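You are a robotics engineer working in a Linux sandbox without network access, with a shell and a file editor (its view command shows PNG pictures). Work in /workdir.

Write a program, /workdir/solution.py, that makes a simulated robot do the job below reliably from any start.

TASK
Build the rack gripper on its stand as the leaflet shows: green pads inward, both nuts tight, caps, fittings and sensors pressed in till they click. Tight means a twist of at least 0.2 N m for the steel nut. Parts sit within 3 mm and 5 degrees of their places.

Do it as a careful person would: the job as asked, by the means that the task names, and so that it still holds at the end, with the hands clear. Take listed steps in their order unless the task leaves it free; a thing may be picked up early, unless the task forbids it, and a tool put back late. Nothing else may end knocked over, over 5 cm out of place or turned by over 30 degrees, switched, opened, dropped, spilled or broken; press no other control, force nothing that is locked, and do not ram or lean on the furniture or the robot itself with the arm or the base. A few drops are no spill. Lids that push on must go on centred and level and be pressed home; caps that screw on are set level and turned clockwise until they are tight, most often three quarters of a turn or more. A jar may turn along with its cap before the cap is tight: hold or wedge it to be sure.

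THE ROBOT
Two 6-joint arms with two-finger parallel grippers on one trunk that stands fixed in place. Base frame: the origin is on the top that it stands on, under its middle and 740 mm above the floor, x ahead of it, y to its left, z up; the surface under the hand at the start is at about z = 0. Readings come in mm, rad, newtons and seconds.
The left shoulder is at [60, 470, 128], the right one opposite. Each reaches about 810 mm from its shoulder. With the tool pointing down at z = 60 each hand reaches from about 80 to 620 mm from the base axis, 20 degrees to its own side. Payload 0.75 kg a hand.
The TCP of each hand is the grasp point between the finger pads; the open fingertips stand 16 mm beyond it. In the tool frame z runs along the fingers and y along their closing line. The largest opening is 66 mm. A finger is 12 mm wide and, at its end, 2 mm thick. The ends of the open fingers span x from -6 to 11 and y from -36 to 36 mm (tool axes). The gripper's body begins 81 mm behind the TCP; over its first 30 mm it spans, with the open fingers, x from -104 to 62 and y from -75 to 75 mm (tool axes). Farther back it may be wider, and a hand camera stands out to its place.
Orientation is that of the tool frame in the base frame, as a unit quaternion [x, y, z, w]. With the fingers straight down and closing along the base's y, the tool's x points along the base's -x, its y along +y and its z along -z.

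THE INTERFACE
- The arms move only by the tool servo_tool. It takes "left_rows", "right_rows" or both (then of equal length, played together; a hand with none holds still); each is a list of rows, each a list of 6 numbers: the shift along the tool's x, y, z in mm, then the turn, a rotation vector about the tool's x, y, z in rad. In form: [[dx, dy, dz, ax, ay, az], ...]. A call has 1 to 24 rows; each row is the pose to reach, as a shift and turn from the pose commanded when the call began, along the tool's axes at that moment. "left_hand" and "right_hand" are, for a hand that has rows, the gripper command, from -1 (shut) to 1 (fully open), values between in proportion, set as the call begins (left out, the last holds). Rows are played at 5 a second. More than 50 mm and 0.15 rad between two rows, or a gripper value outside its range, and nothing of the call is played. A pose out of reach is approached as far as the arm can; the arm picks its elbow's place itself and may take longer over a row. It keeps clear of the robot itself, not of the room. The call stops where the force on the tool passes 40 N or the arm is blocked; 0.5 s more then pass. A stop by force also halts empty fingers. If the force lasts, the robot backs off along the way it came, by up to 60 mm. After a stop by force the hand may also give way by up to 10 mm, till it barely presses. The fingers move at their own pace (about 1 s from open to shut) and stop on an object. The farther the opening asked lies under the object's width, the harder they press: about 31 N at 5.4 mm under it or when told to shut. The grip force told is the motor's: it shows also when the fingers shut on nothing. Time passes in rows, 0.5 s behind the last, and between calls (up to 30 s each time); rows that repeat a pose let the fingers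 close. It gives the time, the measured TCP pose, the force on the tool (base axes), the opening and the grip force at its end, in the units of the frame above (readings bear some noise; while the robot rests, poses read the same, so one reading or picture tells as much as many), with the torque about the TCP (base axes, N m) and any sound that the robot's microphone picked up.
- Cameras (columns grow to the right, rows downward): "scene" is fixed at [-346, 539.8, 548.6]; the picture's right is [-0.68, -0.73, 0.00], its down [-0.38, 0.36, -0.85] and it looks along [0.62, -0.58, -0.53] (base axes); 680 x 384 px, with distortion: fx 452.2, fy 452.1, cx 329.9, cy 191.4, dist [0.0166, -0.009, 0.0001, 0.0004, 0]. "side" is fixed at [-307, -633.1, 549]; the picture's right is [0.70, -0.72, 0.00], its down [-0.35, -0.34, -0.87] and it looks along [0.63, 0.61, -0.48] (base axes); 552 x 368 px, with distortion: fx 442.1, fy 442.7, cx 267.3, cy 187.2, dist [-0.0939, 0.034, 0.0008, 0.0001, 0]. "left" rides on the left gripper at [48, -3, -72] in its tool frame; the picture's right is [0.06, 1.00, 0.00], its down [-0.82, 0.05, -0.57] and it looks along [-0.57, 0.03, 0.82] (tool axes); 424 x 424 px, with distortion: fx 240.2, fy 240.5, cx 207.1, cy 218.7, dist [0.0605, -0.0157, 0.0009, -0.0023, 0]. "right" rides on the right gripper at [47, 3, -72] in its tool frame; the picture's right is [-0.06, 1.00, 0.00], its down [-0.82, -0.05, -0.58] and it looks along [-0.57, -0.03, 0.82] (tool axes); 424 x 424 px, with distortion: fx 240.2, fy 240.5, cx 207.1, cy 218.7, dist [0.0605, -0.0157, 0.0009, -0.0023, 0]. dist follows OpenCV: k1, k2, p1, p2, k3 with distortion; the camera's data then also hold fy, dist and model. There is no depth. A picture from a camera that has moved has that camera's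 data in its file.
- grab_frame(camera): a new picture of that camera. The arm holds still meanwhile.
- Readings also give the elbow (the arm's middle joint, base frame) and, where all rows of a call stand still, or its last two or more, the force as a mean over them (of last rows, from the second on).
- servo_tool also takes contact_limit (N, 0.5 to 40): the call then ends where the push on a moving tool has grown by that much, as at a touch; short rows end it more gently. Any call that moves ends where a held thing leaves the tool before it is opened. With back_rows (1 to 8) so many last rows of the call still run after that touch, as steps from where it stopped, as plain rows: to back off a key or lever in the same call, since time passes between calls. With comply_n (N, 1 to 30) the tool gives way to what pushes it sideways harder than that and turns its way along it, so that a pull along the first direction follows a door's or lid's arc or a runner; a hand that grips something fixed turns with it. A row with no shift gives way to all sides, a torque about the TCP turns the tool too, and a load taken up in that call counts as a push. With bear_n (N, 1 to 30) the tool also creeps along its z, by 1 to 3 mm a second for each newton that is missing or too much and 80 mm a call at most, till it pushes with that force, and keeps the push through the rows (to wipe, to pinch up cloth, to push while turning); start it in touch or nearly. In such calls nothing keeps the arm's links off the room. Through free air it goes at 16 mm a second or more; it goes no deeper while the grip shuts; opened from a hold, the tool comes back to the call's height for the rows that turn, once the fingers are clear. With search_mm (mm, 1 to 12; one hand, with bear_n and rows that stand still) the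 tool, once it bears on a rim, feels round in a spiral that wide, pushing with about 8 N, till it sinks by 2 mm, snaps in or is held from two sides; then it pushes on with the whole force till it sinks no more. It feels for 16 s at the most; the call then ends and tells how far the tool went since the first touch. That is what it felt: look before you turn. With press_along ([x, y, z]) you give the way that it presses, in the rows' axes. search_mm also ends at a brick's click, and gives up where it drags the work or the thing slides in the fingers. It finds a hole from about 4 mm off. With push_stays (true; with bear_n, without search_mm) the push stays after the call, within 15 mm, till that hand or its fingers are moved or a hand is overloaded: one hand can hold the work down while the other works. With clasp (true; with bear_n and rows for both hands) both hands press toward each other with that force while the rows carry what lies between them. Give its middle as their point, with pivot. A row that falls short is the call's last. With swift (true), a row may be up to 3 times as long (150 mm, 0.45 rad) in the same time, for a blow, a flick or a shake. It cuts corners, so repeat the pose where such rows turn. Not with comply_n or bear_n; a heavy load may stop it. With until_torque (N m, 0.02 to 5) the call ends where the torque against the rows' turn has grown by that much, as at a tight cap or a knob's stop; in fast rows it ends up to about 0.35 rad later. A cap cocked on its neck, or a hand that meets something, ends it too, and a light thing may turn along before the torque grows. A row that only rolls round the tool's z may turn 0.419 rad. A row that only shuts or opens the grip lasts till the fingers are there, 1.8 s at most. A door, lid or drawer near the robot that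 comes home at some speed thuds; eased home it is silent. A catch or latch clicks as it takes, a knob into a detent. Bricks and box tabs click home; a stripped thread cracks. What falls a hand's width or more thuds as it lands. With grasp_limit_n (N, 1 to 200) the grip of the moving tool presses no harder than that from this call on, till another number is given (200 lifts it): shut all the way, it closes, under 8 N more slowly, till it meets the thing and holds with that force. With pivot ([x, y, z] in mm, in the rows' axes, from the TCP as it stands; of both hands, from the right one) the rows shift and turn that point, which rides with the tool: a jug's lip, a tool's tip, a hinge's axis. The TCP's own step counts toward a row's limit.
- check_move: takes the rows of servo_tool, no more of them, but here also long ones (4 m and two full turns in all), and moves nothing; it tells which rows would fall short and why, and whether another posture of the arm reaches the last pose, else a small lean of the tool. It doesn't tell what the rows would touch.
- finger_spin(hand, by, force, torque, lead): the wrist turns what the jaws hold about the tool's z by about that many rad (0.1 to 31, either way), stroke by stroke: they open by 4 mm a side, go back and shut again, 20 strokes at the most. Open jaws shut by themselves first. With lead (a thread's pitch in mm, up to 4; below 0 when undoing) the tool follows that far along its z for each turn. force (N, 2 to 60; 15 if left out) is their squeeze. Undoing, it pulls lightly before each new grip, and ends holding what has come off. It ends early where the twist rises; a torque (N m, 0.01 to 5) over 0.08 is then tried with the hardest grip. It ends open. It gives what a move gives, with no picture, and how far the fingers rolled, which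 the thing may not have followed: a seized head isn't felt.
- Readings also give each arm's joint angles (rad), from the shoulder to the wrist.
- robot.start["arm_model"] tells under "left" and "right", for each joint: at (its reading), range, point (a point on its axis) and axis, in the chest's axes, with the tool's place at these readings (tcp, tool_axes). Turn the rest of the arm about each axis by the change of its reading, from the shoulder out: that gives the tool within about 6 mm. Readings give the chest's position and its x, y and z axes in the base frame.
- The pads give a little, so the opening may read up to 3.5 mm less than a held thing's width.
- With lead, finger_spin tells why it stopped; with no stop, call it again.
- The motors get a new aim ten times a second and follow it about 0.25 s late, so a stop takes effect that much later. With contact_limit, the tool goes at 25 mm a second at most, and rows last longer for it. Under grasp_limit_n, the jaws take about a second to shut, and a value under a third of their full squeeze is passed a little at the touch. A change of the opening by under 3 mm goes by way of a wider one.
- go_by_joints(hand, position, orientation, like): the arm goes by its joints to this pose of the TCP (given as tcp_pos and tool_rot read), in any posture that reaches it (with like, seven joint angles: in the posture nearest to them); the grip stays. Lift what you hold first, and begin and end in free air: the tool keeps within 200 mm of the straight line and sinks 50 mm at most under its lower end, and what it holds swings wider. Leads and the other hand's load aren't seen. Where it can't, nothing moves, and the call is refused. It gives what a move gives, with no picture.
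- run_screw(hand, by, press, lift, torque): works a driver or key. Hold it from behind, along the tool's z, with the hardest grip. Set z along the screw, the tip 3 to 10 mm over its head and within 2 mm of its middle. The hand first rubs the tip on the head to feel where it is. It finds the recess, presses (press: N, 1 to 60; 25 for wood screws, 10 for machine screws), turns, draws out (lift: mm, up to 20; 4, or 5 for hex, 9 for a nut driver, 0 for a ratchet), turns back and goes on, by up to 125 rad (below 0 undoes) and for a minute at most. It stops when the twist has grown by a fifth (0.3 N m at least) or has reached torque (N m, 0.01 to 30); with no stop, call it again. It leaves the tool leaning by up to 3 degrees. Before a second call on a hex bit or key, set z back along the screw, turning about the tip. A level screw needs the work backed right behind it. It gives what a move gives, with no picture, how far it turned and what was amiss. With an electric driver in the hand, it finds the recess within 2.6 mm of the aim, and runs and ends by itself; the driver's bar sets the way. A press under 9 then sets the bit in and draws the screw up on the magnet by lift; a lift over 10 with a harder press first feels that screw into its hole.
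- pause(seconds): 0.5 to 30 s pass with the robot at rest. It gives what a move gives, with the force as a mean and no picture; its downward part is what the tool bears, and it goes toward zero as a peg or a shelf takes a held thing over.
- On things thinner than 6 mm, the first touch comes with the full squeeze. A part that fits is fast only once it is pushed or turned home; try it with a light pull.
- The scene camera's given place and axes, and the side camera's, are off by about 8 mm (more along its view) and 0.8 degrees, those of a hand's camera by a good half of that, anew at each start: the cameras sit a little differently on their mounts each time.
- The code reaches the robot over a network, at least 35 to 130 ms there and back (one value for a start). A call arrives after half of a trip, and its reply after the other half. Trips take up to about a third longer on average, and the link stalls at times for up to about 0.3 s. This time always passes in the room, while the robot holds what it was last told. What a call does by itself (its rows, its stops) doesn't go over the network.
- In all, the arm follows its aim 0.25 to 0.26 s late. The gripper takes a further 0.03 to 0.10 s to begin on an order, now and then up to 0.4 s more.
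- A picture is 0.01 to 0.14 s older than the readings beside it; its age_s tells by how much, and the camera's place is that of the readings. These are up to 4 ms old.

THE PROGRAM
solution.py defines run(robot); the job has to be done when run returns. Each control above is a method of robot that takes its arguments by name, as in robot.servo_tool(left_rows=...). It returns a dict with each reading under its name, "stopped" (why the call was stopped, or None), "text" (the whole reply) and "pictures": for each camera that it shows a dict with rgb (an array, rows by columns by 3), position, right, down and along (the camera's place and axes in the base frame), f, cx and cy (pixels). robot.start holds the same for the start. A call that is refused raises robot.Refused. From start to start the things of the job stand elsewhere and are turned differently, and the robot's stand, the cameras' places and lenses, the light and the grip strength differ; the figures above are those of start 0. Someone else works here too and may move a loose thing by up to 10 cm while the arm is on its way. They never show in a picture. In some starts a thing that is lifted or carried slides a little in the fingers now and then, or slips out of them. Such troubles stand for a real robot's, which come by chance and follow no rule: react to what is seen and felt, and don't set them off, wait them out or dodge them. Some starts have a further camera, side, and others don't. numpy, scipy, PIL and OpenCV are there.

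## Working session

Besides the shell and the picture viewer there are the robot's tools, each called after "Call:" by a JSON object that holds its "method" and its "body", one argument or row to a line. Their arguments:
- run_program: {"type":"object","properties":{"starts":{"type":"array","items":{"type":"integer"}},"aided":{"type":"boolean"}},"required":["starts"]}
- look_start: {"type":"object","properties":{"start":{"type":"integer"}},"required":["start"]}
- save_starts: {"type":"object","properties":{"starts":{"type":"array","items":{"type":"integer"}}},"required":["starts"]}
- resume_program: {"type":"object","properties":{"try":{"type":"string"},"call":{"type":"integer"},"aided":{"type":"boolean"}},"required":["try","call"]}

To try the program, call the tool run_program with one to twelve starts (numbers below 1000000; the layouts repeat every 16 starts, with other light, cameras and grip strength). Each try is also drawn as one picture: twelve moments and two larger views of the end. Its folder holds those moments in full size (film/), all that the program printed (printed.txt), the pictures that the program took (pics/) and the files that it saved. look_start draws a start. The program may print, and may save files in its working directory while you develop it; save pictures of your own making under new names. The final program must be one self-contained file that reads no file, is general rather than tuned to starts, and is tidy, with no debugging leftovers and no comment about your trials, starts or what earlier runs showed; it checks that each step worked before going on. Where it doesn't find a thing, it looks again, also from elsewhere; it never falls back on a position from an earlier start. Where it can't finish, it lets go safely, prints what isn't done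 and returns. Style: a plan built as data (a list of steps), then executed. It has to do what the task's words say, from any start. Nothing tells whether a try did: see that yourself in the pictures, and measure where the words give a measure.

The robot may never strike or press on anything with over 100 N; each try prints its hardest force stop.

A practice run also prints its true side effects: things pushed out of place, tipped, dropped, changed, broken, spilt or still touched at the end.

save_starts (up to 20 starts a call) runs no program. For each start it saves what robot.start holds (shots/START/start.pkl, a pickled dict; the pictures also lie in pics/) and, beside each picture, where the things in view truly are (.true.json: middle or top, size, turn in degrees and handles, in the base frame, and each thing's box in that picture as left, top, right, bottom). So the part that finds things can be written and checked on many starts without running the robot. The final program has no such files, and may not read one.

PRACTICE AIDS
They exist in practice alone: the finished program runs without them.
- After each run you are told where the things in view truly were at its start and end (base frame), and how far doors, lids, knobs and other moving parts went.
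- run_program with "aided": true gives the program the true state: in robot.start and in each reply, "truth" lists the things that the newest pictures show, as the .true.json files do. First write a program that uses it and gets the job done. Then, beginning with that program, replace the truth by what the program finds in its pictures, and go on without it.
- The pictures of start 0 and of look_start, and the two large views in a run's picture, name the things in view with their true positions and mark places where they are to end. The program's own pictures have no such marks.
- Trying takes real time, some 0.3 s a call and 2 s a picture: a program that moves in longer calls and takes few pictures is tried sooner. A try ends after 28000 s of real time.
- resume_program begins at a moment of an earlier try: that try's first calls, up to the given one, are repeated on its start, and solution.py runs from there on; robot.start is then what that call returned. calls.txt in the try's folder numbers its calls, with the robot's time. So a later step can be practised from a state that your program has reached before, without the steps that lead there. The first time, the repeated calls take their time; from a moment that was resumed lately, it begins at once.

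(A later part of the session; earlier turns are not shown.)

```bash
cd /workdir/dev; wc -l *.py *.sh; cat core.py shape.py
```

```text
  200 arm.py
  122 bench.py
  144 calib.py
    1 cfg.py
   83 core.py
   11 crop.py
   65 dbg.py
   37 env.py
   90 grasp.py
   44 id2.py
   24 off.py
   40 parts.py
   50 room.py
   98 shape.py
   16 sv.py
   22 t1.py
    4 t3.py
   13 t4.py
   19 t5.py
    6 t6.py
    8 t7.py
   13 t8.py
   21 t9.py
  162 view.py
  282 work.py
   16 x3.py
   45 x4.py
    8 x5.py
    5 go.sh
    3 mk.sh
    4 sh.sh
 1656 total
import re

import numpy as np
import cv2
from scipy.spatial.transform import Rotation


# ---------------------------------------------------------------- geometry

def turn(vector):
    return cv2.Rodrigues(np.asarray(vector, float))[0]


def turn_vector(rotation):
    return Rotation.from_matrix(rotation).as_rotvec()


def about(axis, degrees):
    return turn(np.eye(3)["xyz".index(axis)] * np.radians(degrees))


def pose(position=(0, 0, 0), rotation=None):
    result = np.eye(4)
    result[:3, 3] = position
    if rotation is not None:
        result[:3, :3] = rotation
    return result


def upright(x, y, z=0.0, yaw=0.0):
    return pose((x, y, z), about("z", yaw))


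def raised(frame, height):
    return pose((0, 0, height)) @ frame


def inverse(frame):
    return pose(-frame[:3, :3].T @ frame[:3, 3], frame[:3, :3].T)


def carry(frame, points):
    return np.asarray(points, float) @ frame[:3, :3].T + frame[:3, 3]


def nudge(frame, step):
    """The frame shifted by step[:3] and turned by step[3:], both along its own axes."""
    return frame @ pose(step[:3], turn(step[3:]))


def difference(frame, other):
    """The step that nudges frame onto other."""
    relative = inverse(frame) @ other
    return np.r_[relative[:3, 3], turn_vector(relative[:3, :3])]


def yaw_of(frame):
    return np.degrees(np.arctan2(frame[1, 0] - frame[0, 1], frame[0, 0] + frame[1, 1]))


def tilt_of(frame):
    return np.degrees(np.arccos(np.clip(frame[2, 2], -1, 1)))


def wrap(degrees, period=360.0):
    return (degrees + period / 2) % period - period / 2


def norm(vector):
    return float(np.linalg.norm(vector))


def adjoint(frame):
    """Turns a nudge along the frame's axes into the same motion as shift at the origin and turn."""
    rotation, result = frame[:3, :3], np.zeros((6, 6))
    result[:3, :3] = result[3:, 3:] = rotation
    result[:3, 3:] = np.cross(frame[:3, 3], rotation.T).T
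    return result


def camera_frame(picture):
    left, _, right = np.linalg.svd(np.array([picture["right"], picture["down"], picture["along"]], float).T)
    return pose(picture["position"], left @ right)


# ---------------------------------------------------------------- shapes

def box(x0, x1, y0, y1, z0, z1):
    return ("box", x0, x1, y0, y1, z0, z1)


def slab(length, width, z0, z1, x=0.0, y=0.0):
    return box(x - length / 2, x + length / 2, y - width / 2, y + width / 2, z0, z1)


def rod(diameter, z0, z1, x=0.0, y=0.0):
    return ("rod", x, y, diameter / 2, z0, z1)


class Shape:
    """A body made of boxes and upright rods, with the edges that it shows to a camera."""

    def __init__(self, solids, marks=(), step=2.5, like=None):
        self.boxes = np.array([s[1:] for s in solids if s[0] == "box"], float).reshape(-1, 6)
        self.rods = np.array([s[1:] for s in solids if s[0] == "rod"], float).reshape(-1, 5)
        self.counts = []
        self.like, self.step = like, step
        points, tangents, across = [], [], []
        for outline, is_mark in [(s, False) for s in solids] + [(m, True) for m in marks]:
            for p, t, a in self._edges(outline, is_mark):
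                points.append(p)
                tangents.append(t)
                across.append(a * (not is_mark))
        points, tangents, across = map(np.concatenate, (points, tangents, across))
        other = np.cross(tangents, across)
        filled = sum(self.holds(points + 0.1 * (i * across + j * other)).astype(int) for i in (-1, 1) for j in (-1, 1))
        self.keep = (filled % 2 == 1) | ~across.any(1) if like is None else like.keep
        self.points, self.tangents = points[self.keep], tangents[self.keep]
        flanks = [np.c_[np.tile(r[:3], (len(t), 1)), r[3] + t * (r[4] - r[3])]
                  for r in self.rods for t in [self._spread(r[4] - r[3], 0.6)]]
        self.flanks = np.concatenate(flanks) if flanks else np.zeros((0, 4))
        self.low, self.high = points.min(0), points.max(0)

    def _spread(self, length, share=1.0):
        count = max(1, round(length / (self.step * share))) if self.like is None else self.like.counts[len(self.counts)]
        self.counts.append(count)
        return (np.arange(count) + 0.5) / count

    def _edges(self, outline, top_only):
        if outline[0] == "rod":
            _, x, y, radius, z0, z1 = outline
            for z in (z1,) if top_only else (z0, z1):
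                angle = 2 * np.pi * self._spread(max(2 * np.pi * radius, 12 * self.step * 0.6), 0.6)
                out = np.c_[np.cos(angle), np.sin(angle), 0 * angle]
                yield [x, y, z] + radius * out, np.cross([0, 0, 1.0], out), out
            return
        limits = np.reshape(outline[1:], (3, 2)).astype(float)
        for axis in (0, 1) if top_only else (0, 1, 2):
            first, second = [k for k in range(3) if k != axis]
            for i in (0, 1):
                for j in (1,) if top_only else (0, 1):
                    t = self._spread(limits[axis, 1] - limits[axis, 0])
                    p = np.zeros((len(t), 3))
                    p[:, axis] = limits[axis, 0] + t * (limits[axis, 1] - limits[axis, 0])
                    p[:, first], p[:, second] = limits[first, i], limits[second, j]
                    yield p, np.tile(np.eye(3)[axis], (len(t), 1)), np.tile(np.eye(3)[first], (len(t), 1))

    def gap(self, points):
        """Distance of points from the body, zero inside it."""
        p = points[:, None]
        outside = np.maximum(np.maximum(self.boxes[:, 0::2] - p, p - self.boxes[:, 1::2]), 0)
        radial = np.linalg.norm(p[..., :2] - self.rods[:, :2], axis=2) - self.rods[:, 2]
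        axial = np.maximum(self.rods[:, 3] - p[..., 2], p[..., 2] - self.rods[:, 4])
        return np.c_[np.linalg.norm(outside, axis=2), np.hypot(np.maximum(radial, 0), np.maximum(axial, 0))].min(1)

    def holds(self, points):
        return self.gap(points) == 0

    def hides(self, points, eye, grow=-0.2):
        """Which points lie behind the body, grown by some mm, as seen from the eye."""
        start, way = points[:, None], (eye - points)[:, None] + 1e-9
        a, b = (self.boxes[:, 0::2] - grow - start) / way, (self.boxes[:, 1::2] + grow - start) / way
        hidden = (np.maximum(np.minimum(a, b).max(2), 0) < np.minimum(np.maximum(a, b).min(2), 1)).any(1)
        offset = start[..., :2] - self.rods[:, :2]
        square = (way[..., :2] ** 2).sum(2)
        middle = -(offset * way[..., :2]).sum(2) / square
        half = np.sqrt(np.maximum(middle ** 2 - ((offset ** 2).sum(2) - (self.rods[:, 2] + grow) ** 2) / square, 0))
        a, b = (self.rods[:, 3] - grow - start[..., 2]) / way[..., 2], (self.rods[:, 4] + grow - start[..., 2]) / way[..., 2]
        enter = np.maximum(np.maximum(middle - half, np.minimum(a, b)), 0)
        leave = np.minimum(np.minimum(middle + half, np.maximum(a, b)), 1)
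        return hidden | (enter < leave).any(1)

    def outline(self, eye):
        """All edge points and their tangents, the flanks of the rods as seen from the eye included."""
        toward = eye[:2] - self.flanks[:, :2]
        angle = np.arctan2(toward[:, 1], toward[:, 0])
        side = np.arccos(np.minimum(self.flanks[:, 2] / (np.linalg.norm(toward, axis=1) + 1e-9), 1))
        flanks = [np.c_[self.flanks[:, :2] + self.flanks[:, 2:3] * np.c_[np.cos(a), np.sin(a)], self.flanks[:, 3]]
                  for a in (angle - side, angle + side)]
        return (np.concatenate([self.points] + flanks),
                np.concatenate([self.tangents, np.tile([0, 0, 1.0], (2 * len(self.flanks), 1))]))
```

```bash
cd /workdir/dev; cat view.py parts.py
```

```text
# ---------------------------------------------------------------- pictures

def spread(shift, degrees):
    """The covariance of a pose known within these shifts (mm) and turns (degrees) along its own axes."""
    return np.diag(np.r_[np.broadcast_to(shift, 3), np.radians(np.broadcast_to(degrees, 3))] ** 2)


class Match:
    """Where a body lies in a camera's frame, how exactly the picture tells that, and how well its edges agree."""

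    def __init__(self, frame, information, score, count):
        self.frame, self.information, self.score, self.count = frame, information, score, count


class View:
    """An undistorted picture at twice its resolution, in which bodies are matched by their edges."""

    BINS = 12

    def __init__(self, picture):
        height, width = picture["rgb"].shape[:2]
        self.focus = np.array([picture["f"], picture.get("fy", picture["f"])], float)
        self.centre = np.array([picture["cx"], picture["cy"]], float)
        lens = np.array([[self.focus[0], 0, self.centre[0]], [0, self.focus[1], self.centre[1]], [0, 0, 1]])
        u, v = cv2.initUndistortRectifyMap(lens, np.array(picture.get("dist", np.zeros(5)), float), None,
                                           np.diag([2, 2, 1.0]) @ lens, (2 * width, 2 * height), cv2.CV_32FC1)
        fine = cv2.remap(picture["rgb"].astype(np.float32), u, v, cv2.INTER_CUBIC, borderMode=cv2.BORDER_REPLICATE)
        self.inside = ((u > 1) & (v > 1) & (u < width - 2) & (v < height - 2))[::2, ::2]
        self.free = self.inside.copy()
        fine = cv2.GaussianBlur(fine, (0, 0), 1.1)
        self.rgb = np.ascontiguousarray(fine[::2, ::2])
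        du, dv = cv2.Sobel(fine, -1, 1, 0, scale=0.25), cv2.Sobel(fine, -1, 0, 1, scale=0.25)
        total = np.ones((1, 3), np.float32)
        self.tensor = cv2.merge([cv2.transform(a * b, total) for a, b in ((du, du), (du, dv), (dv, dv))])
        self.noise = float(np.sqrt(np.median(self.tensor[::7, ::7, 0] + self.tensor[::7, ::7, 2]))) + 0.3
        self._responses = None

    def pixels(self, points):
        return points[..., :2] / np.maximum(points[..., 2:], 1) * self.focus + self.centre

    def rays(self, pixels):
        flat = (np.asarray(pixels, float) - self.centre) / self.focus
        return np.concatenate([flat, np.ones(flat.shape[:-1] + (1,))], -1)

    def shows(self, pixels):
        u, v = np.round(pixels).astype(int).T
        height, width = self.free.shape
        return (u >= 0) & (v >= 0) & (u < width) & (v < height) & self.free[v.clip(0, height - 1), u.clip(0, width - 1)]

    def strength(self, tensor, normals):
        """How clearly the picture has an edge across these normals, from 0 to 1, and its slope."""
        across = np.maximum(tensor[..., 0] * normals[..., 0] ** 2 + tensor[..., 2] * normals[..., 1] ** 2
                            + 2 * tensor[..., 1] * normals[..., 0] * normals[..., 1], 0)
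        aligned = across / (tensor[..., 0] + tensor[..., 2] + 1e-3)
        return across / (across + (2.5 * self.noise + 1) ** 2) * aligned ** 4, np.sqrt(across)

    def edges(self, shape, frame, screens=()):
        """The edge points of a body that the camera sees, with their pixels and normals."""
        eye = inverse(frame)[:3, 3]
        points, tangents = shape.outline(eye)
        seen = carry(frame, points)
        pixels = self.pixels(seen)
        along = self.pixels(seen + 0.1 * tangents @ frame[:3, :3].T) - pixels
        length = np.linalg.norm(along, axis=1)
        keep = np.flatnonzero(self.shows(pixels) & (seen[:, 2] > 20) & (length * seen[:, 2] > 0.03 * self.focus[0]))
        keep = keep[~shape.hides(points[keep], eye)]
        for screen, place, grow in screens:
            back = inverse(place)
            keep = keep[~screen.hides(carry(back, seen[keep]), back[:3, 3], grow)]
        return points[keep], pixels[keep], along[keep, ::-1] * [-1, 1] / length[keep, None]

    def candidates(self, pixels, normals, reach, count):
        """The offsets and strengths of the clearest edges along each normal."""
        steps = np.arange(-reach - 0.5, reach + 0.51, 0.5)
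        lines = pixels[:, None] + steps[:, None] * normals[:, None]
        at = (2 * lines).astype(np.float32)
        strength, slope = self.strength(cv2.remap(self.tensor, at[..., 0], at[..., 1], cv2.INTER_LINEAR), normals[:, None])
        before, here, after = slope[:, :-2], slope[:, 1:-1], slope[:, 2:]
        peak = (here >= before) & (here > after) & self.shows(lines[:, 1:-1].reshape(-1, 2)).reshape(here.shape)
        offsets = steps[1:-1] + 0.25 * (before - after) / np.minimum(before - 2 * here + after, -1e-6) * peak
        strength = strength[:, 1:-1] * peak
        best = np.argsort(-strength, axis=1)[:, :count]
        return np.take_along_axis(offsets, best, 1), np.take_along_axis(strength, best, 1)

    def slopes(self, frame, points, normals):
        """How far each edge point moves along its normal for each of the six nudges of the frame."""
        seen = carry(frame, points)
        pull = normals * self.focus / seen[:, 2:]
        pull = np.c_[pull, -(pull * seen[:, :2]).sum(1) / seen[:, 2]] @ frame[:3, :3]
        return np.c_[pull, np.cross(points, pull)]

    def responses(self):
        if self._responses is None:
            tensor = cv2.GaussianBlur(self.tensor, (0, 0), 1.0)[::2, ::2]
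            angles = np.pi * np.arange(self.BINS) / self.BINS
            self._responses = np.array([
                cv2.GaussianBlur(self.strength(tensor, np.array([np.cos(a), np.sin(a)], np.float32))[0] * self.free, (0, 0), 1.0)
                for a in angles], np.float32)
        return self._responses

    def slide(self, shape, frame, reach, screens=()):
        """Slides a body's outline over the picture; gives the best score and the frame that has it."""
        _, pixels, normals = self.edges(shape, frame, screens)
        if len(pixels) < 12:
            return 0.0, frame
        pick = np.linspace(0, len(pixels) - 1, min(len(pixels), 160)).astype(int)
        bins = np.round(np.arctan2(normals[pick, 1], normals[pick, 0]) * self.BINS / np.pi).astype(int) % self.BINS
        responses = self.responses()
        height, width = responses.shape[1:]
        total = np.zeros((2 * reach + 1, 2 * reach + 1), np.float32)
        for k, (u, v) in zip(bins, np.round(pixels[pick]).astype(int)):
            u0, v0, u1, v1 = max(u - reach, 0), max(v - reach, 0), min(u + reach + 1, width), min(v + reach + 1, height)
            total[v0 - v + reach:v1 - v + reach, u0 - u + reach:u1 - u + reach] += responses[k, v0:v1, u0:u1]
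        v, u = np.unravel_index(total.argmax(), total.shape)
        old, new = self.rays([pixels.mean(0), pixels.mean(0) + (u - reach, v - reach)])
        return float(total[v, u]) / len(pick), pose(rotation=turn(np.cross(old / norm(old), new / norm(new)))) @ frame

    def match(self, shape, guess, covariance, screens=(), start=None, reaches=(8, 3, 2), tries=48):
        """Fits a body to the picture near a guess of its frame that has this covariance."""
        frame, prior = guess if start is None else start, np.linalg.inv(covariance)
        random = np.random.default_rng(0)
        for round_, reach in enumerate(reaches):
            points, pixels, normals = self.edges(shape, frame, screens)
            if len(points) < 12:
                return Match(guess, np.zeros((6, 6)), 0.0, 0)
            offsets, strengths = self.candidates(pixels, normals, reach, 5 if reach > 3 else 2)
            slopes = self.slopes(frame, points, normals)
            share = 1 / np.sqrt(1 + (len(points) / 60) ** 2)
            back = difference(frame, guess)
            steps = np.zeros((1, 6))
            if round_ == 0 and tries > 1:
                within = np.linalg.inv(prior + slopes.T @ slopes / len(points) / (0.45 * reach) ** 2)
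                steps = np.r_[steps, random.standard_normal((tries - 1, 6)) @ np.linalg.cholesky(within).T]
            squares = (slopes[:, :, None] * slopes[:, None]).reshape(-1, 36)
            for blur in np.geomspace(max(0.3 * reach, 0.5), 0.5, 7 if round_ == 0 else 4):
                misses = offsets - (steps @ slopes.T)[..., None]
                near = strengths * np.exp(-0.5 * (misses / blur) ** 2)
                weights = near / (near.sum(2, keepdims=True) + 0.2) * share / blur ** 2
                information = (weights.sum(2) @ squares).reshape(-1, 6, 6)
                steps = np.linalg.solve(information + prior, ((weights * offsets).sum(2) @ slopes + prior @ back)[..., None])[..., 0]
            scores = (strengths * np.exp(-0.5 * ((offsets - (steps @ slopes.T)[..., None]) / 0.7) ** 2)).max(2).mean(1)
            best = np.argmax(scores * len(points) * share - 0.25 * (((steps - back) @ prior) * (steps - back)).sum(1))
            frame = nudge(frame, steps[best])
        return Match(frame, information[best], float(scores[best]), len(points))

    def locate(self, shape, guess, covariance, screens=(), coarse=None):
        """Fits a body whose frame is known within this covariance, from as many first guesses as that calls for."""
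        points, pixels, normals = self.edges(shape, guess, screens)
        if len(points) < 12:
            return self.match(shape, guess, covariance, screens)
        slopes = self.slopes(guess, points, normals)
        doubt = lambda rows: np.sqrt((rows @ covariance * rows).sum(1).mean())
        if doubt(slopes) < 3:
            return self.match(shape, guess, covariance, screens, reaches=(int(np.clip(3 * doubt(slopes) + 1, 4, 9)), 3, 2))
        unshifted = doubt(slopes - normals @ np.linalg.lstsq(normals, slopes, rcond=None)[0])
        steps = np.random.default_rng(0).standard_normal((int(np.clip(4 * unshifted ** 2, 1, 60)), 6)) @ np.linalg.cholesky(covariance).T
        steps[0] = 0
        reach = int(np.clip(4.5 * doubt(slopes), 8, 60))
        starts = sorted((self.slide(coarse or shape, nudge(guess, step), reach, screens) for step in steps), key=lambda s: -s[0])
        return max((self.match(shape, guess, covariance, screens, start, (8, 4, 2, 2)) for _, start in starts[:3]), key=lambda m: m.score)


# ---------------------------------------------------------------- the parts

BOTH = (-1, 1)


class Kind:
    """A kind of part: its shape, how often it repeats in a full turn (0 if round), and where it is gripped."""

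    def __init__(self, name, solids, marks=(), repeats=1, pinch=(0, 0, 0), width=0.0, step=2.0):
        self.name, self.repeats, self.pinch, self.width = name, repeats, np.array(pinch, float), width
        self.shape, self.coarse = Shape(solids, marks, step), Shape(solids, marks, 2.5 * step)
        self.height = self.shape.high[2]
        self.rim = min(self.height - self.pinch[2], 16) + 10

    def fits(self, opening):
        return -4 < opening - self.width < 2


STAND = Kind("stand", [slab(200, 120, 4, 14), slab(79.5, 45.4, 14, 34)] + [rod(5.8, 34, 80, 28 * k) for k in BOTH], step=3.5)
PLATE = Kind("wrist plate", [slab(84, 50, 0, 10)], [rod(7.2, 0, 10, 28 * k) for k in BOTH], 2, (0, 0, 6.5), 50, 2.5)
COVER = Kind("cover", [slab(92, 52, 0, 8)], [rod(7.3, 0, 8, 28 * k) for k in BOTH] + [rod(16, 0, 8)], 2, (0, 0, 6.5), 52, 2.5)
HOUSING = Kind("housing",
               [slab(180, 52, 0, 7.8), rod(4.9, 7.8, 15.6)]
               + [s for k in BOTH for s in (box(-90, 90, *sorted((19.1 * k, 26 * k)), 7.8, 18), slab(4.2, 38.2, 7.8, 18, 87.9 * k),
                                            slab(28.4, 11.8, 7.8, 18, 25.5 * k))]
               + [slab(27.6, 28.8, 0, 12.7, 69.8 * i, 40.4 * j) for i in BOTH for j in BOTH],
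               [rod(7.4, 0, 18, 28 * k) for k in BOTH]
               + [rod(d, 0, 12.7, 70 * i, 42 * j) for i in BOTH for j in BOTH for d in (22.8, 18.1, 10.8 if j > 0 else 7.9)],
               1, (0, 0, 11), 52, 3.0)
JAW = Kind("jaw", [box(26.5, 58.5, -18.5, 18.5, 0, 21.5), box(-58.5, 26.5, 8.5, 18.5, 0, 9.5),
                   slab(10, 10, 21.5, 30.5, 36.5), rod(6, 30.5, 39.5, 36.5)], [], 1, (33, 0, 19), 37)
FINGER = Kind("finger", [box(-20.5, 20.5, -12, 12, 0, 10), box(14, 20.5, -12, 12, 10, 75.5), box(3.5, 20.5, -12, 12, 75.5, 79),
                         box(9.7, 14, -11.4, 11.4, 45.7, 75.5)], [slab(10.6, 10.6, 0, 10, -8.5)], 1, (-7, 0, 6.5), 24)
PINION = Kind("pinion", [rod(14, 0, 19.8)], [rod(14, 0, 10), rod(12, 0, 21)], 0, (0, 0, 17.5), 14, 1.5)
NUT = Kind("nut", [rod(12, 0, 3.5), rod(27.1, 3.5, 16)], [rod(6.6, 0, 16)] * 4, 0, (0, 0, 9), 27)
CAP = Kind("cap", [rod(16, 0, 15.4)], [], 0, (0, 0, 9), 16, 1.5)
FITTING = Kind("fitting", [rod(6.6, 0, 8.5), rod(17.1, 8.5, 20.8), rod(15.2, 20.8, 28)], [rod(6.1, 0, 28)], 0, (0, 0, 16), 17, 1.5)
SENSOR = Kind("sensor", [rod(9.6, 0, 11), rod(17, 11, 15), rod(12.9, 15, 39.7)], [rod(12.9, 0, 33)], 0, (0, 0, 23), 13, 1.5)
```

```bash
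cd /workdir/dev; cat arm.py bench.py room.py
```

```text
# ---------------------------------------------------------------- arms

DOWN = np.diag([-1.0, 1.0, -1.0])
JOINT_LOW = np.array([-2.9, -1.7, 0.2, -2.8, 0.3, -2.95])
JOINT_HIGH = np.array([2.9, 1.17, 2.95, 2.8, 2.12, 2.95])
FRICTION_LAG = np.array([3.0, 18.0, 10.0, 4.5, 6.0, 4.5]) * 1e-3
LEAST_STEP = np.array([3.0, 12.0, 6.0, 0.0, 0.0, 4.0]) * 1e-3
FULL_OPENING = 66.0
HAND_LENGTH = 199.8
PAD = np.array([3.0, 0.0, 11.0])


class Trouble(Exception):
    """A step did not work."""


def tool_down(yaw=0.0, lean=0.0):
    """The tool's rotation with its camera looking toward yaw and its fingers leaning that way."""
    return about("z", yaw) @ about("y", -lean) @ DOWN


class Arm:
    """One arm: its joints as read and as commanded, and the corrections that give its true pose."""

    def __init__(self, robot, side, sounds):
        self.robot, self.side = robot, side
        self.shoulder = np.array([60.0, 470.0 if side == "left" else -470.0, 128.0])
        self.base, self.offsets = pose(self.shoulder), np.zeros(6)
        self.sounds, self.adrift = sounds, False
        self.read(robot.start)
        self.aim = self.joints.copy()
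        self.mount = inverse(self.read_pose(self.joints)) @ camera_frame(robot.start["pictures"][side])
        self.sag, self.load, self.parked = np.array([0, 0, 1.5e-3, 0, 2.5e-3, 0]), None, False

    @staticmethod
    def links(q):
        """The frames of the upper arm, the forearm, the wrist and the tool, from the shoulder."""
        upper = pose(rotation=turn([0, 0, q[0]]) @ turn([0, q[1], 0]))
        fore = upper @ pose((60, 0, 300), turn([0, q[2], 0]))
        wrist = fore @ pose((0, 0, 300), turn([0, 0, q[3]]) @ turn([0, q[4], 0]))
        return upper, fore, wrist, wrist @ pose((0, 0, HAND_LENGTH), turn([0, 0, q[5]]))

    @staticmethod
    def joints_for(frame):
        """The joint angles for a tool frame given from the shoulder; the arm is straight if it is too far."""
        wrist = frame[:3, 3] - HAND_LENGTH * frame[:3, 2]
        far, upper = norm(wrist), np.hypot(60, 300)
        azimuth, slope = np.arctan2(wrist[1], wrist[0]), np.arctan2(np.hypot(*wrist[:2]), wrist[2])
        raised = slope - np.arccos(np.clip((upper ** 2 + far ** 2 - 300 ** 2) / (2 * upper * far), -1, 1)) - np.arctan2(60, 300)
        fore = slope + np.arccos(np.clip((300 ** 2 + far ** 2 - upper ** 2) / (600 * far), -1, 1))
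        rest = (turn([0, 0, azimuth]) @ turn([0, fore, 0])).T @ frame[:3, :3]
        return np.array([azimuth, raised, fore - raised, np.arctan2(rest[1, 2], rest[0, 2]),
                         np.arccos(np.clip(rest[2, 2], -1, 1)), np.arctan2(rest[2, 1], -rest[2, 0])])

    def read_pose(self, q):
        return pose(self.shoulder) @ self.links(q)[3]

    def read_joints(self, frame):
        return self.joints_for(pose(-self.shoulder) @ frame)

    def tool(self, q=None):
        return self.base @ self.links((self.joints if q is None else q) + self.offsets)[3]

    def solve(self, frame):
        return self.joints_for(inverse(self.base) @ frame) - self.offsets

    def reaches(self, frame, least_bend=0.42):
        q = self.solve(frame)
        return bool((q > JOINT_LOW).all() and (q < JOINT_HIGH).all() and q[2] + self.offsets[2] > least_bend)

    def drawn_in(self, frame):
        """The frame moved toward the shoulder as far as the arm needs to reach it."""
        wrist = frame[:3, 3] - HAND_LENGTH * frame[:3, 2] - self.shoulder
        spare = np.sqrt(max(585 ** 2 - wrist[2] ** 2, 100 ** 2)) / norm(wrist[:2])
        return pose(np.r_[wrist[:2] * min(spare - 1, 0), 0]) @ frame

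    def twists(self, q):
        """How each joint moves the tool, as columns of shift at the origin and turn."""
        upper, fore, wrist, tool = (self.base @ link for link in self.links(q + self.offsets))
        axes = np.array([self.base[:3, 2], upper[:3, 1], fore[:3, 1], fore[:3, 2], wrist[:3, 1], tool[:3, 2]])
        points = np.array([link[:3, 3] for link in (upper, upper, fore, fore, wrist, tool)])
        return np.c_[np.cross(points, axes), axes].T

    def read(self, reply):
        value = lambda name: reply[f"{self.side}_{name}"]
        self.joints = self.read_joints(pose(value("tcp_pos"), Rotation.from_quat(value("tool_rot")).as_matrix()))
        self.force, self.torque = np.array(value("ft_force")), np.array(value("ft_torque"))
        self.opening, self.reply = value("grip_width"), reply
        self.sounds += re.findall("snap|click|pop", " ".join(re.findall("heard:.*", reply["text"])))

    def play(self, rows, opening=None, **options):
        """Plays rows of joint angles; tells whether all of them were reached."""
        if opening is not None:
            options[self.side + "_hand"] = float(np.clip(2 * opening / FULL_OPENING - 1, -1, 1))
        for first in range(0, len(rows), 24):
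            part, origin = rows[first:first + 24], self.read_pose(self.aim)
            options[self.side + "_rows"] = [difference(origin, self.read_pose(q)).tolist() for q in part]
            self.read(self.robot.servo_tool(**options))
            self.aim = np.array(part[-1])
            stopped = bool(self.reply["stopped"]) or "out of reach" in self.reply["text"]
            if stopped or "bear_n" in options:
                self.aim, self.adrift = self.joints.copy(), True
                return not stopped
        return True

    def relaxed(self):
        """The command that just bears the arm's own weight where it is."""
        return self.joints - self.lag(self.joints, 0.1 * np.sign(self.solve(raised(self.tool(), 3)) - self.joints))

    def anchor(self):
        """Sets the commanded pose in absolute terms again, after a call that chose its own."""
        if self.adrift:
            aim = self.relaxed()
            frame = self.read_pose(aim)
            try:
                self.read(self.robot.go_by_joints(hand=self.side, position=frame[:3, 3].tolist(),
                                                  orientation=Rotation.from_matrix(frame[:3, :3]).as_quat().tolist()))
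            except self.robot.Refused:
                return
            self.aim, self.adrift = aim, False

    def rows(self, corners, stride=46.0):
        """Rows from the commanded joints through these ones, as long as the arm allows."""
        path = [self.aim]
        for corner in corners:
            path += list(np.linspace(path[-1], corner, 9)[1:])
        frames = [self.read_pose(q) for q in path]
        steps = np.array([difference(a, b) for a, b in zip(frames, frames[1:])])
        lengths = np.maximum(np.linalg.norm(steps[:, :3], axis=1) / stride, np.linalg.norm(steps[:, 3:], axis=1) / 0.14)
        along = np.r_[0, np.cumsum(lengths + 1e-9)]
        marks = np.linspace(0, along[-1], int(np.ceil(along[-1])) + 1)[1:]
        return list(np.array([np.interp(marks, along, column) for column in np.array(path).T]).T)

    def line(self, start, end):
        """Joint angles along the straight way between two tool frames."""
        way = difference(start, end)
        count = int(norm(way[:3]) / 30) + 1
        return [self.solve(self.drawn_in(nudge(start, way * (k + 1) / count))) for k in range(count)]

    def lag(self, q, way):
        """How far the joints trail their command when they move that way: their sag and their friction."""
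        return self.sag + np.eye(6)[1] * 5e-5 * (norm(self.links(q)[2][:2, 3]) - 250) - way * FRICTION_LAG

    def leading(self, goal, point):
        """The command that brings a point of the tool to its goal against friction; sticky joints are spared small steps."""
        q, lag = self.solve(goal), self.joints - self.aim
        way = q - self.joints
        sliding = np.sign(way) * (lag - self.lag(q, np.sign(way))) < 0.6 * FRICTION_LAG
        spared = np.abs(way) < np.where(sliding, 0.3, 1) * LEAST_STEP
        moves = np.diag([1, 1, 0.3, 50, 50, 50]) @ adjoint(pose(-carry(goal, point))) @ self.twists(q)
        way[~spared] = np.linalg.lstsq(moves[:, ~spared], moves @ way, rcond=None)[0]
        edge = self.lag(q, np.sign(way) * np.minimum(0.6 + np.abs(way) / (8 * FRICTION_LAG), 0.9))
        lag = np.where(way > 0, np.minimum(lag, edge), np.maximum(lag, edge))
        return np.where(spared | (np.abs(way) < 0.001), self.aim, self.joints + way - lag)

    def roll(self, angle, pace=0.4, opening=None, **options):
        """Turns the last joint alone to an angle, by so many rad a row."""
        rows = list(np.linspace(self.aim, np.r_[self.aim[:5], angle], int(abs(angle - self.aim[5]) / pace) + 2)[1:])
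        return self.play(rows + rows[-1:], opening, **options)

    def rise(self, height):
        self.anchor()
        self.play(self.rows(self.line(self.tool(), raised(self.tool(), height)), 12))

    def shut(self):
        self.play([self.aim] * 6, 0)

    def release(self, opening):
        self.play([self.aim if self.adrift else self.relaxed()] * 3, opening)

    def rest(self):
        self.read(self.robot.pause(seconds=0.5))

    def picture(self):
        self.rest()
        return self.robot.grab_frame(camera=self.side)["pictures"][self.side]

    def miss(self, goal, point):
        """How far a point of the tool is off its goal, across and in height, and how far the tool is turned off it."""
        tool = self.tool()
        way = carry(goal, point) - carry(tool, point)
        return np.array([norm(way[:2]), abs(way[2]), np.degrees(norm(turn_vector(goal[:3, :3] @ tool[:3, :3].T)))])

    def step(self, goal, point=PAD, stride=8, **options):
        """One step toward a tool frame; the joints that slide in it show how far they sag."""
        self.anchor()
        before, rows = self.joints, self.rows([self.leading(goal, point)], stride)
        done, moved = self.play(rows + rows[-1:], **options), self.joints - before
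        surprise = np.clip(self.joints - self.aim - self.lag(self.joints, np.sign(moved)), -FRICTION_LAG, FRICTION_LAG)
        self.sag = self.sag + 0.5 * surprise * (np.abs(moved) > 0.005) * done
        return done

    def settle(self, goal, point=PAD, within=(0.7, 1.5, 0.7), tries=7):
        """Steps toward a tool frame until the miss is within these bounds."""
        for _ in range(tries):
            if (self.miss(goal, point) < within).all() or not self.step(goal, point):
                break
        return self.miss(goal, point)


# ---------------------------------------------------------------- the bench

def about_pads(held, covariance):
    """A covariance given at the finger pads, as that of a part held in this frame."""
    moves = adjoint(inverse(held) @ pose(PAD))
    return moves @ covariance @ moves.T


class Bench:
    """What is known of the table: the arms, the stand, the parts and whatever is in the way."""

    def __init__(self, robot):
        self.robot, self.sounds = robot, []
        self.arms = [Arm(robot, side, self.sounds) for side in ("left", "right")]
        self.tracker = Tracker(self.arms)
        self.finger_views = {arm: 0 for arm in self.arms}
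        self.loose, self.built = [], {}
        self.fixtures = [(MAST_FOOT, pose()), (MAST, pose((5, 0, 110), about("y", -19.8)))]
        self.fixtures += [(ARM_FOOT, upright(*arm.shoulder[:2])) for arm in self.arms]

    def resting(self):
        return [thing for thing in self.loose + list(self.built.values()) if thing.carrier is None]

    def bodies(self, without=None):
        return self.fixtures + [(thing.kind.shape, thing.frame) for thing in self.resting() if thing is not without]

    def set_stand(self, frame):
        self.built["stand"] = Thing(STAND)
        self.tracker.put(self.built["stand"], frame, spread((40, 40, 0.2), (0.05, 0.05, 6)))
        self.fixtures += [(LEAFLET, frame @ upright(0, -175, 0, -90) @ pose(rotation=about("y", 30))), (HOLDER, frame @ upright(-205, -55))]

    def shoot(self, arm):
        shot = Shot(arm, arm.picture())
        self.tracker.moved(arm)
        if arm.load is None and self.finger_views[arm] < 4:
            self.finger_views[arm] += self.tracker.learn_mount(shot)
        return shot

    def screens(self, shot, thing):
        """The bodies that may hide a thing in a picture, with their frames in the camera."""
        back, held = inverse(shot.camera), shot.arm.load
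        place = thing.frame if thing.carrier is None else shot.arm.tool(shot.joints) @ thing.frame
        near = [(other.kind.shape, back @ other.frame, -0.3) for other in self.resting()
                if other is not thing and norm(other.frame[:2, 3] - place[:2, 3]) < 170]
        return near + ([(held.kind.shape, inverse(shot.arm.mount) @ held.frame, 1.0)] if held not in (None, thing) else [])

    def find(self, shot, thing, slack=0.0):
        seen, _, covariance = self.tracker.expect(shot, thing)
        return shot.locate(thing.kind.shape, seen, covariance + slack, self.screens(shot, thing), thing.kind.coarse)

    def sight(self, shot, thing, least=0.42, slack=None):
        """Matches a thing where it is expected, or within some slack of that, and learns from it if it is there."""
        match = self.find(shot, thing)
        if slack is not None and match.score < 0.7:
            wider = self.find(shot, thing, slack)
            if wider.score > max(match.score + 0.1, least):
                self.tracker.loosen(thing, slack)
                match = wider
        if match.score < least or match.count < 25:
            return False
        self.tracker.learn(shot, thing, match)
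        return True

    def sight_guides(self, shot, more=None):
        """Matches the large bodies of the work, which tell where the hand is."""
        guides = [self.built[name] for name in ("stand", "housing") if name in self.built]
        return sum(self.sight(shot, thing) for thing in guides + [more] * (more not in guides + [None]))

    def sight_load(self, shot):
        """Matches the part in the hand, which may have slid in the fingers."""
        part = shot.arm.load
        self.tracker.loosen(part, about_pads(part.frame, spread((0.1, 0.05, 0.15), (0.05, 0.15, 0.05))))
        slack = spread((1.5, 0.3, 4), (1, 4, 1)) if part.kind.repeats else spread((0.5, 0.1, 4), 0.5)
        return self.sight(shot, part, 0.3, about_pads(part.frame, slack))

    def route(self, arm, goal):
        """Joint angles to pass on the way to a tool frame, the lowest way that keeps clear of everything."""
        start, bodies = arm.tool(), self.bodies()
        points = hand_skin(arm.opening)[::2]
        if arm.load:
            points = np.r_[points, carry(arm.load.frame, arm.load.kind.coarse.points)]
        best = (-1.0, None)
        for lift in (0, 25, 50, 80, 120, 160, 200):
            for detour in (False, True):
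                level = max(start[2, 3], goal[2, 3]) + lift
                corners = [arm.solve(arm.drawn_in(raised(frame, level - frame[2, 3]))) for frame in (start, goal)]
                if detour:
                    middle = arm.tool(np.mean(corners, 0))
                    middle[:2, 3] += 0.4 * ((250, 0.6 * arm.shoulder[1]) - middle[:2, 3])
                    corners.insert(1, arm.solve(arm.drawn_in(raised(middle, level - middle[2, 3]))))
                path = np.concatenate([np.linspace(a, b, int(np.abs(a - b).max() / 0.05) + 2) for a, b in zip(corners, corners[1:])])
                cloud = np.concatenate([carry(arm.tool(q), points) for q in path])
                room = min(clearance(cloud, bodies, 35), cloud[:, 2].min() - 60)
                best = max(best, (room, corners), key=lambda way: way[0]) if best[1] else (room, corners)
                if room > 28:
                    return corners
        return best[1]

    def travel(self, arm, goal, opening=None):
        for other in self.arms:
            if other is not arm and not other.parked:
                self.park(other)
        self.move(arm, goal, opening)

    def move(self, arm, goal, opening=None):
        """Goes up, across and down to a tool frame."""
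        arm.anchor()
        goal = arm.drawn_in(goal)
        (top, *corners), end = self.route(arm, goal), arm.solve(goal)
        corners = arm.line(arm.tool(), arm.tool(top)) + corners + arm.line(arm.tool(corners[-1]), goal)
        last = next((q for q in corners[::-1] + [arm.joints] if np.abs(end - q).max() > 0.01), end)
        rows = arm.rows(corners[:-1] + [end - arm.lag(end, np.sign(end - last))], 30 if arm.load else 46)
        arm.parked = False
        if not arm.play(rows + rows[-1:], opening):
            raise Trouble(f"the {arm.side} arm was stopped on its way")

    def park(self, arm):
        outward = np.sign(arm.shoulder[1])
        self.move(arm, pose((250, 400 * outward, 270), tool_down(-20 * outward)))
        arm.parked = True


# ---------------------------------------------------------------- room for the hands

MAST_FOOT = Shape([rod(106, 0, 52), rod(80, 52, 115)], step=50)
MAST = Shape([rod(44, 0, 480)], step=50)
ARM_FOOT = Shape([rod(250, 0, 22), rod(125, 22, 85), rod(100, 85, 190), box(-205, -60, -55, 55, 0, 65)], step=50)
LEAFLET = Shape([box(0, 3, -210, 210, 0, 297)], step=12)
LEAFLET_FOOT = Shape([box(0, 200, -210, 210, 0, 4), box(120, 160, -210, 210, 0, 190)], step=50)
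HOLDER = Shape([slab(136, 32, 0, 18)], step=4)


def skin(low, high, step):
    """Points on the faces of a box."""
    axes = [np.linspace(a, b, int(np.ceil((b - a) / step)) + 1) for a, b in zip(low, high)]
    points = np.stack(np.meshgrid(*axes), -1).reshape(-1, 3)
    return points[((points == low) | (points == high)).any(1)]


def finger_skin():
    levels = np.array([[16.3, -2, 10, 2.2], [10, -5, 11, 4.5], [-2, -8, 14, 9.5], [-40, -21, 24, 19], [-52, -25, 29, 19], [-81, -25, 29, 19]])
    rings = []
    for z in np.r_[16.3:-10:-3.5, -14:-82:-7]:
        x0, x1, thick = (np.interp(-z, -levels[:, 0], levels[:, k]) for k in (1, 2, 3))
        inner = np.interp(-z, (-16, 50), (0, 5.5))
        rings.append(skin((x0, inner, z), (x1, max(thick, inner), z), 5 if z > -10 else 10))
    return np.concatenate(rings)


FINGER_SKIN = finger_skin()
PALM_SKIN = np.concatenate([skin((-25, -75, -112), (25, 75, -72), 13), skin((-104, -28, -135), (-25, 28, -84), 14),
                            skin((30, -15, -100), (62, 15, -62), 11), skin((-36, -36, -235), (36, 36, -112), 24)])


def hand_skin(opening):
    return np.concatenate(both_fingers(FINGER_SKIN, opening) + [PALM_SKIN])


def clearance(points, bodies, enough=30.0):
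    """The least distance of the points from the bodies, each a shape and its frame."""
    for shape, frame in bodies:
        local = carry(inverse(frame), points)
        near = local[((local > shape.low - enough) & (local < shape.high + enough)).all(1)]
        if len(near):
            enough = min(enough, shape.gap(near).min())
    return enough


def swept(points, height):
    return np.concatenate([points + (0, 0, z) for z in np.linspace(0, height, int(height // 16) + 2)])
```

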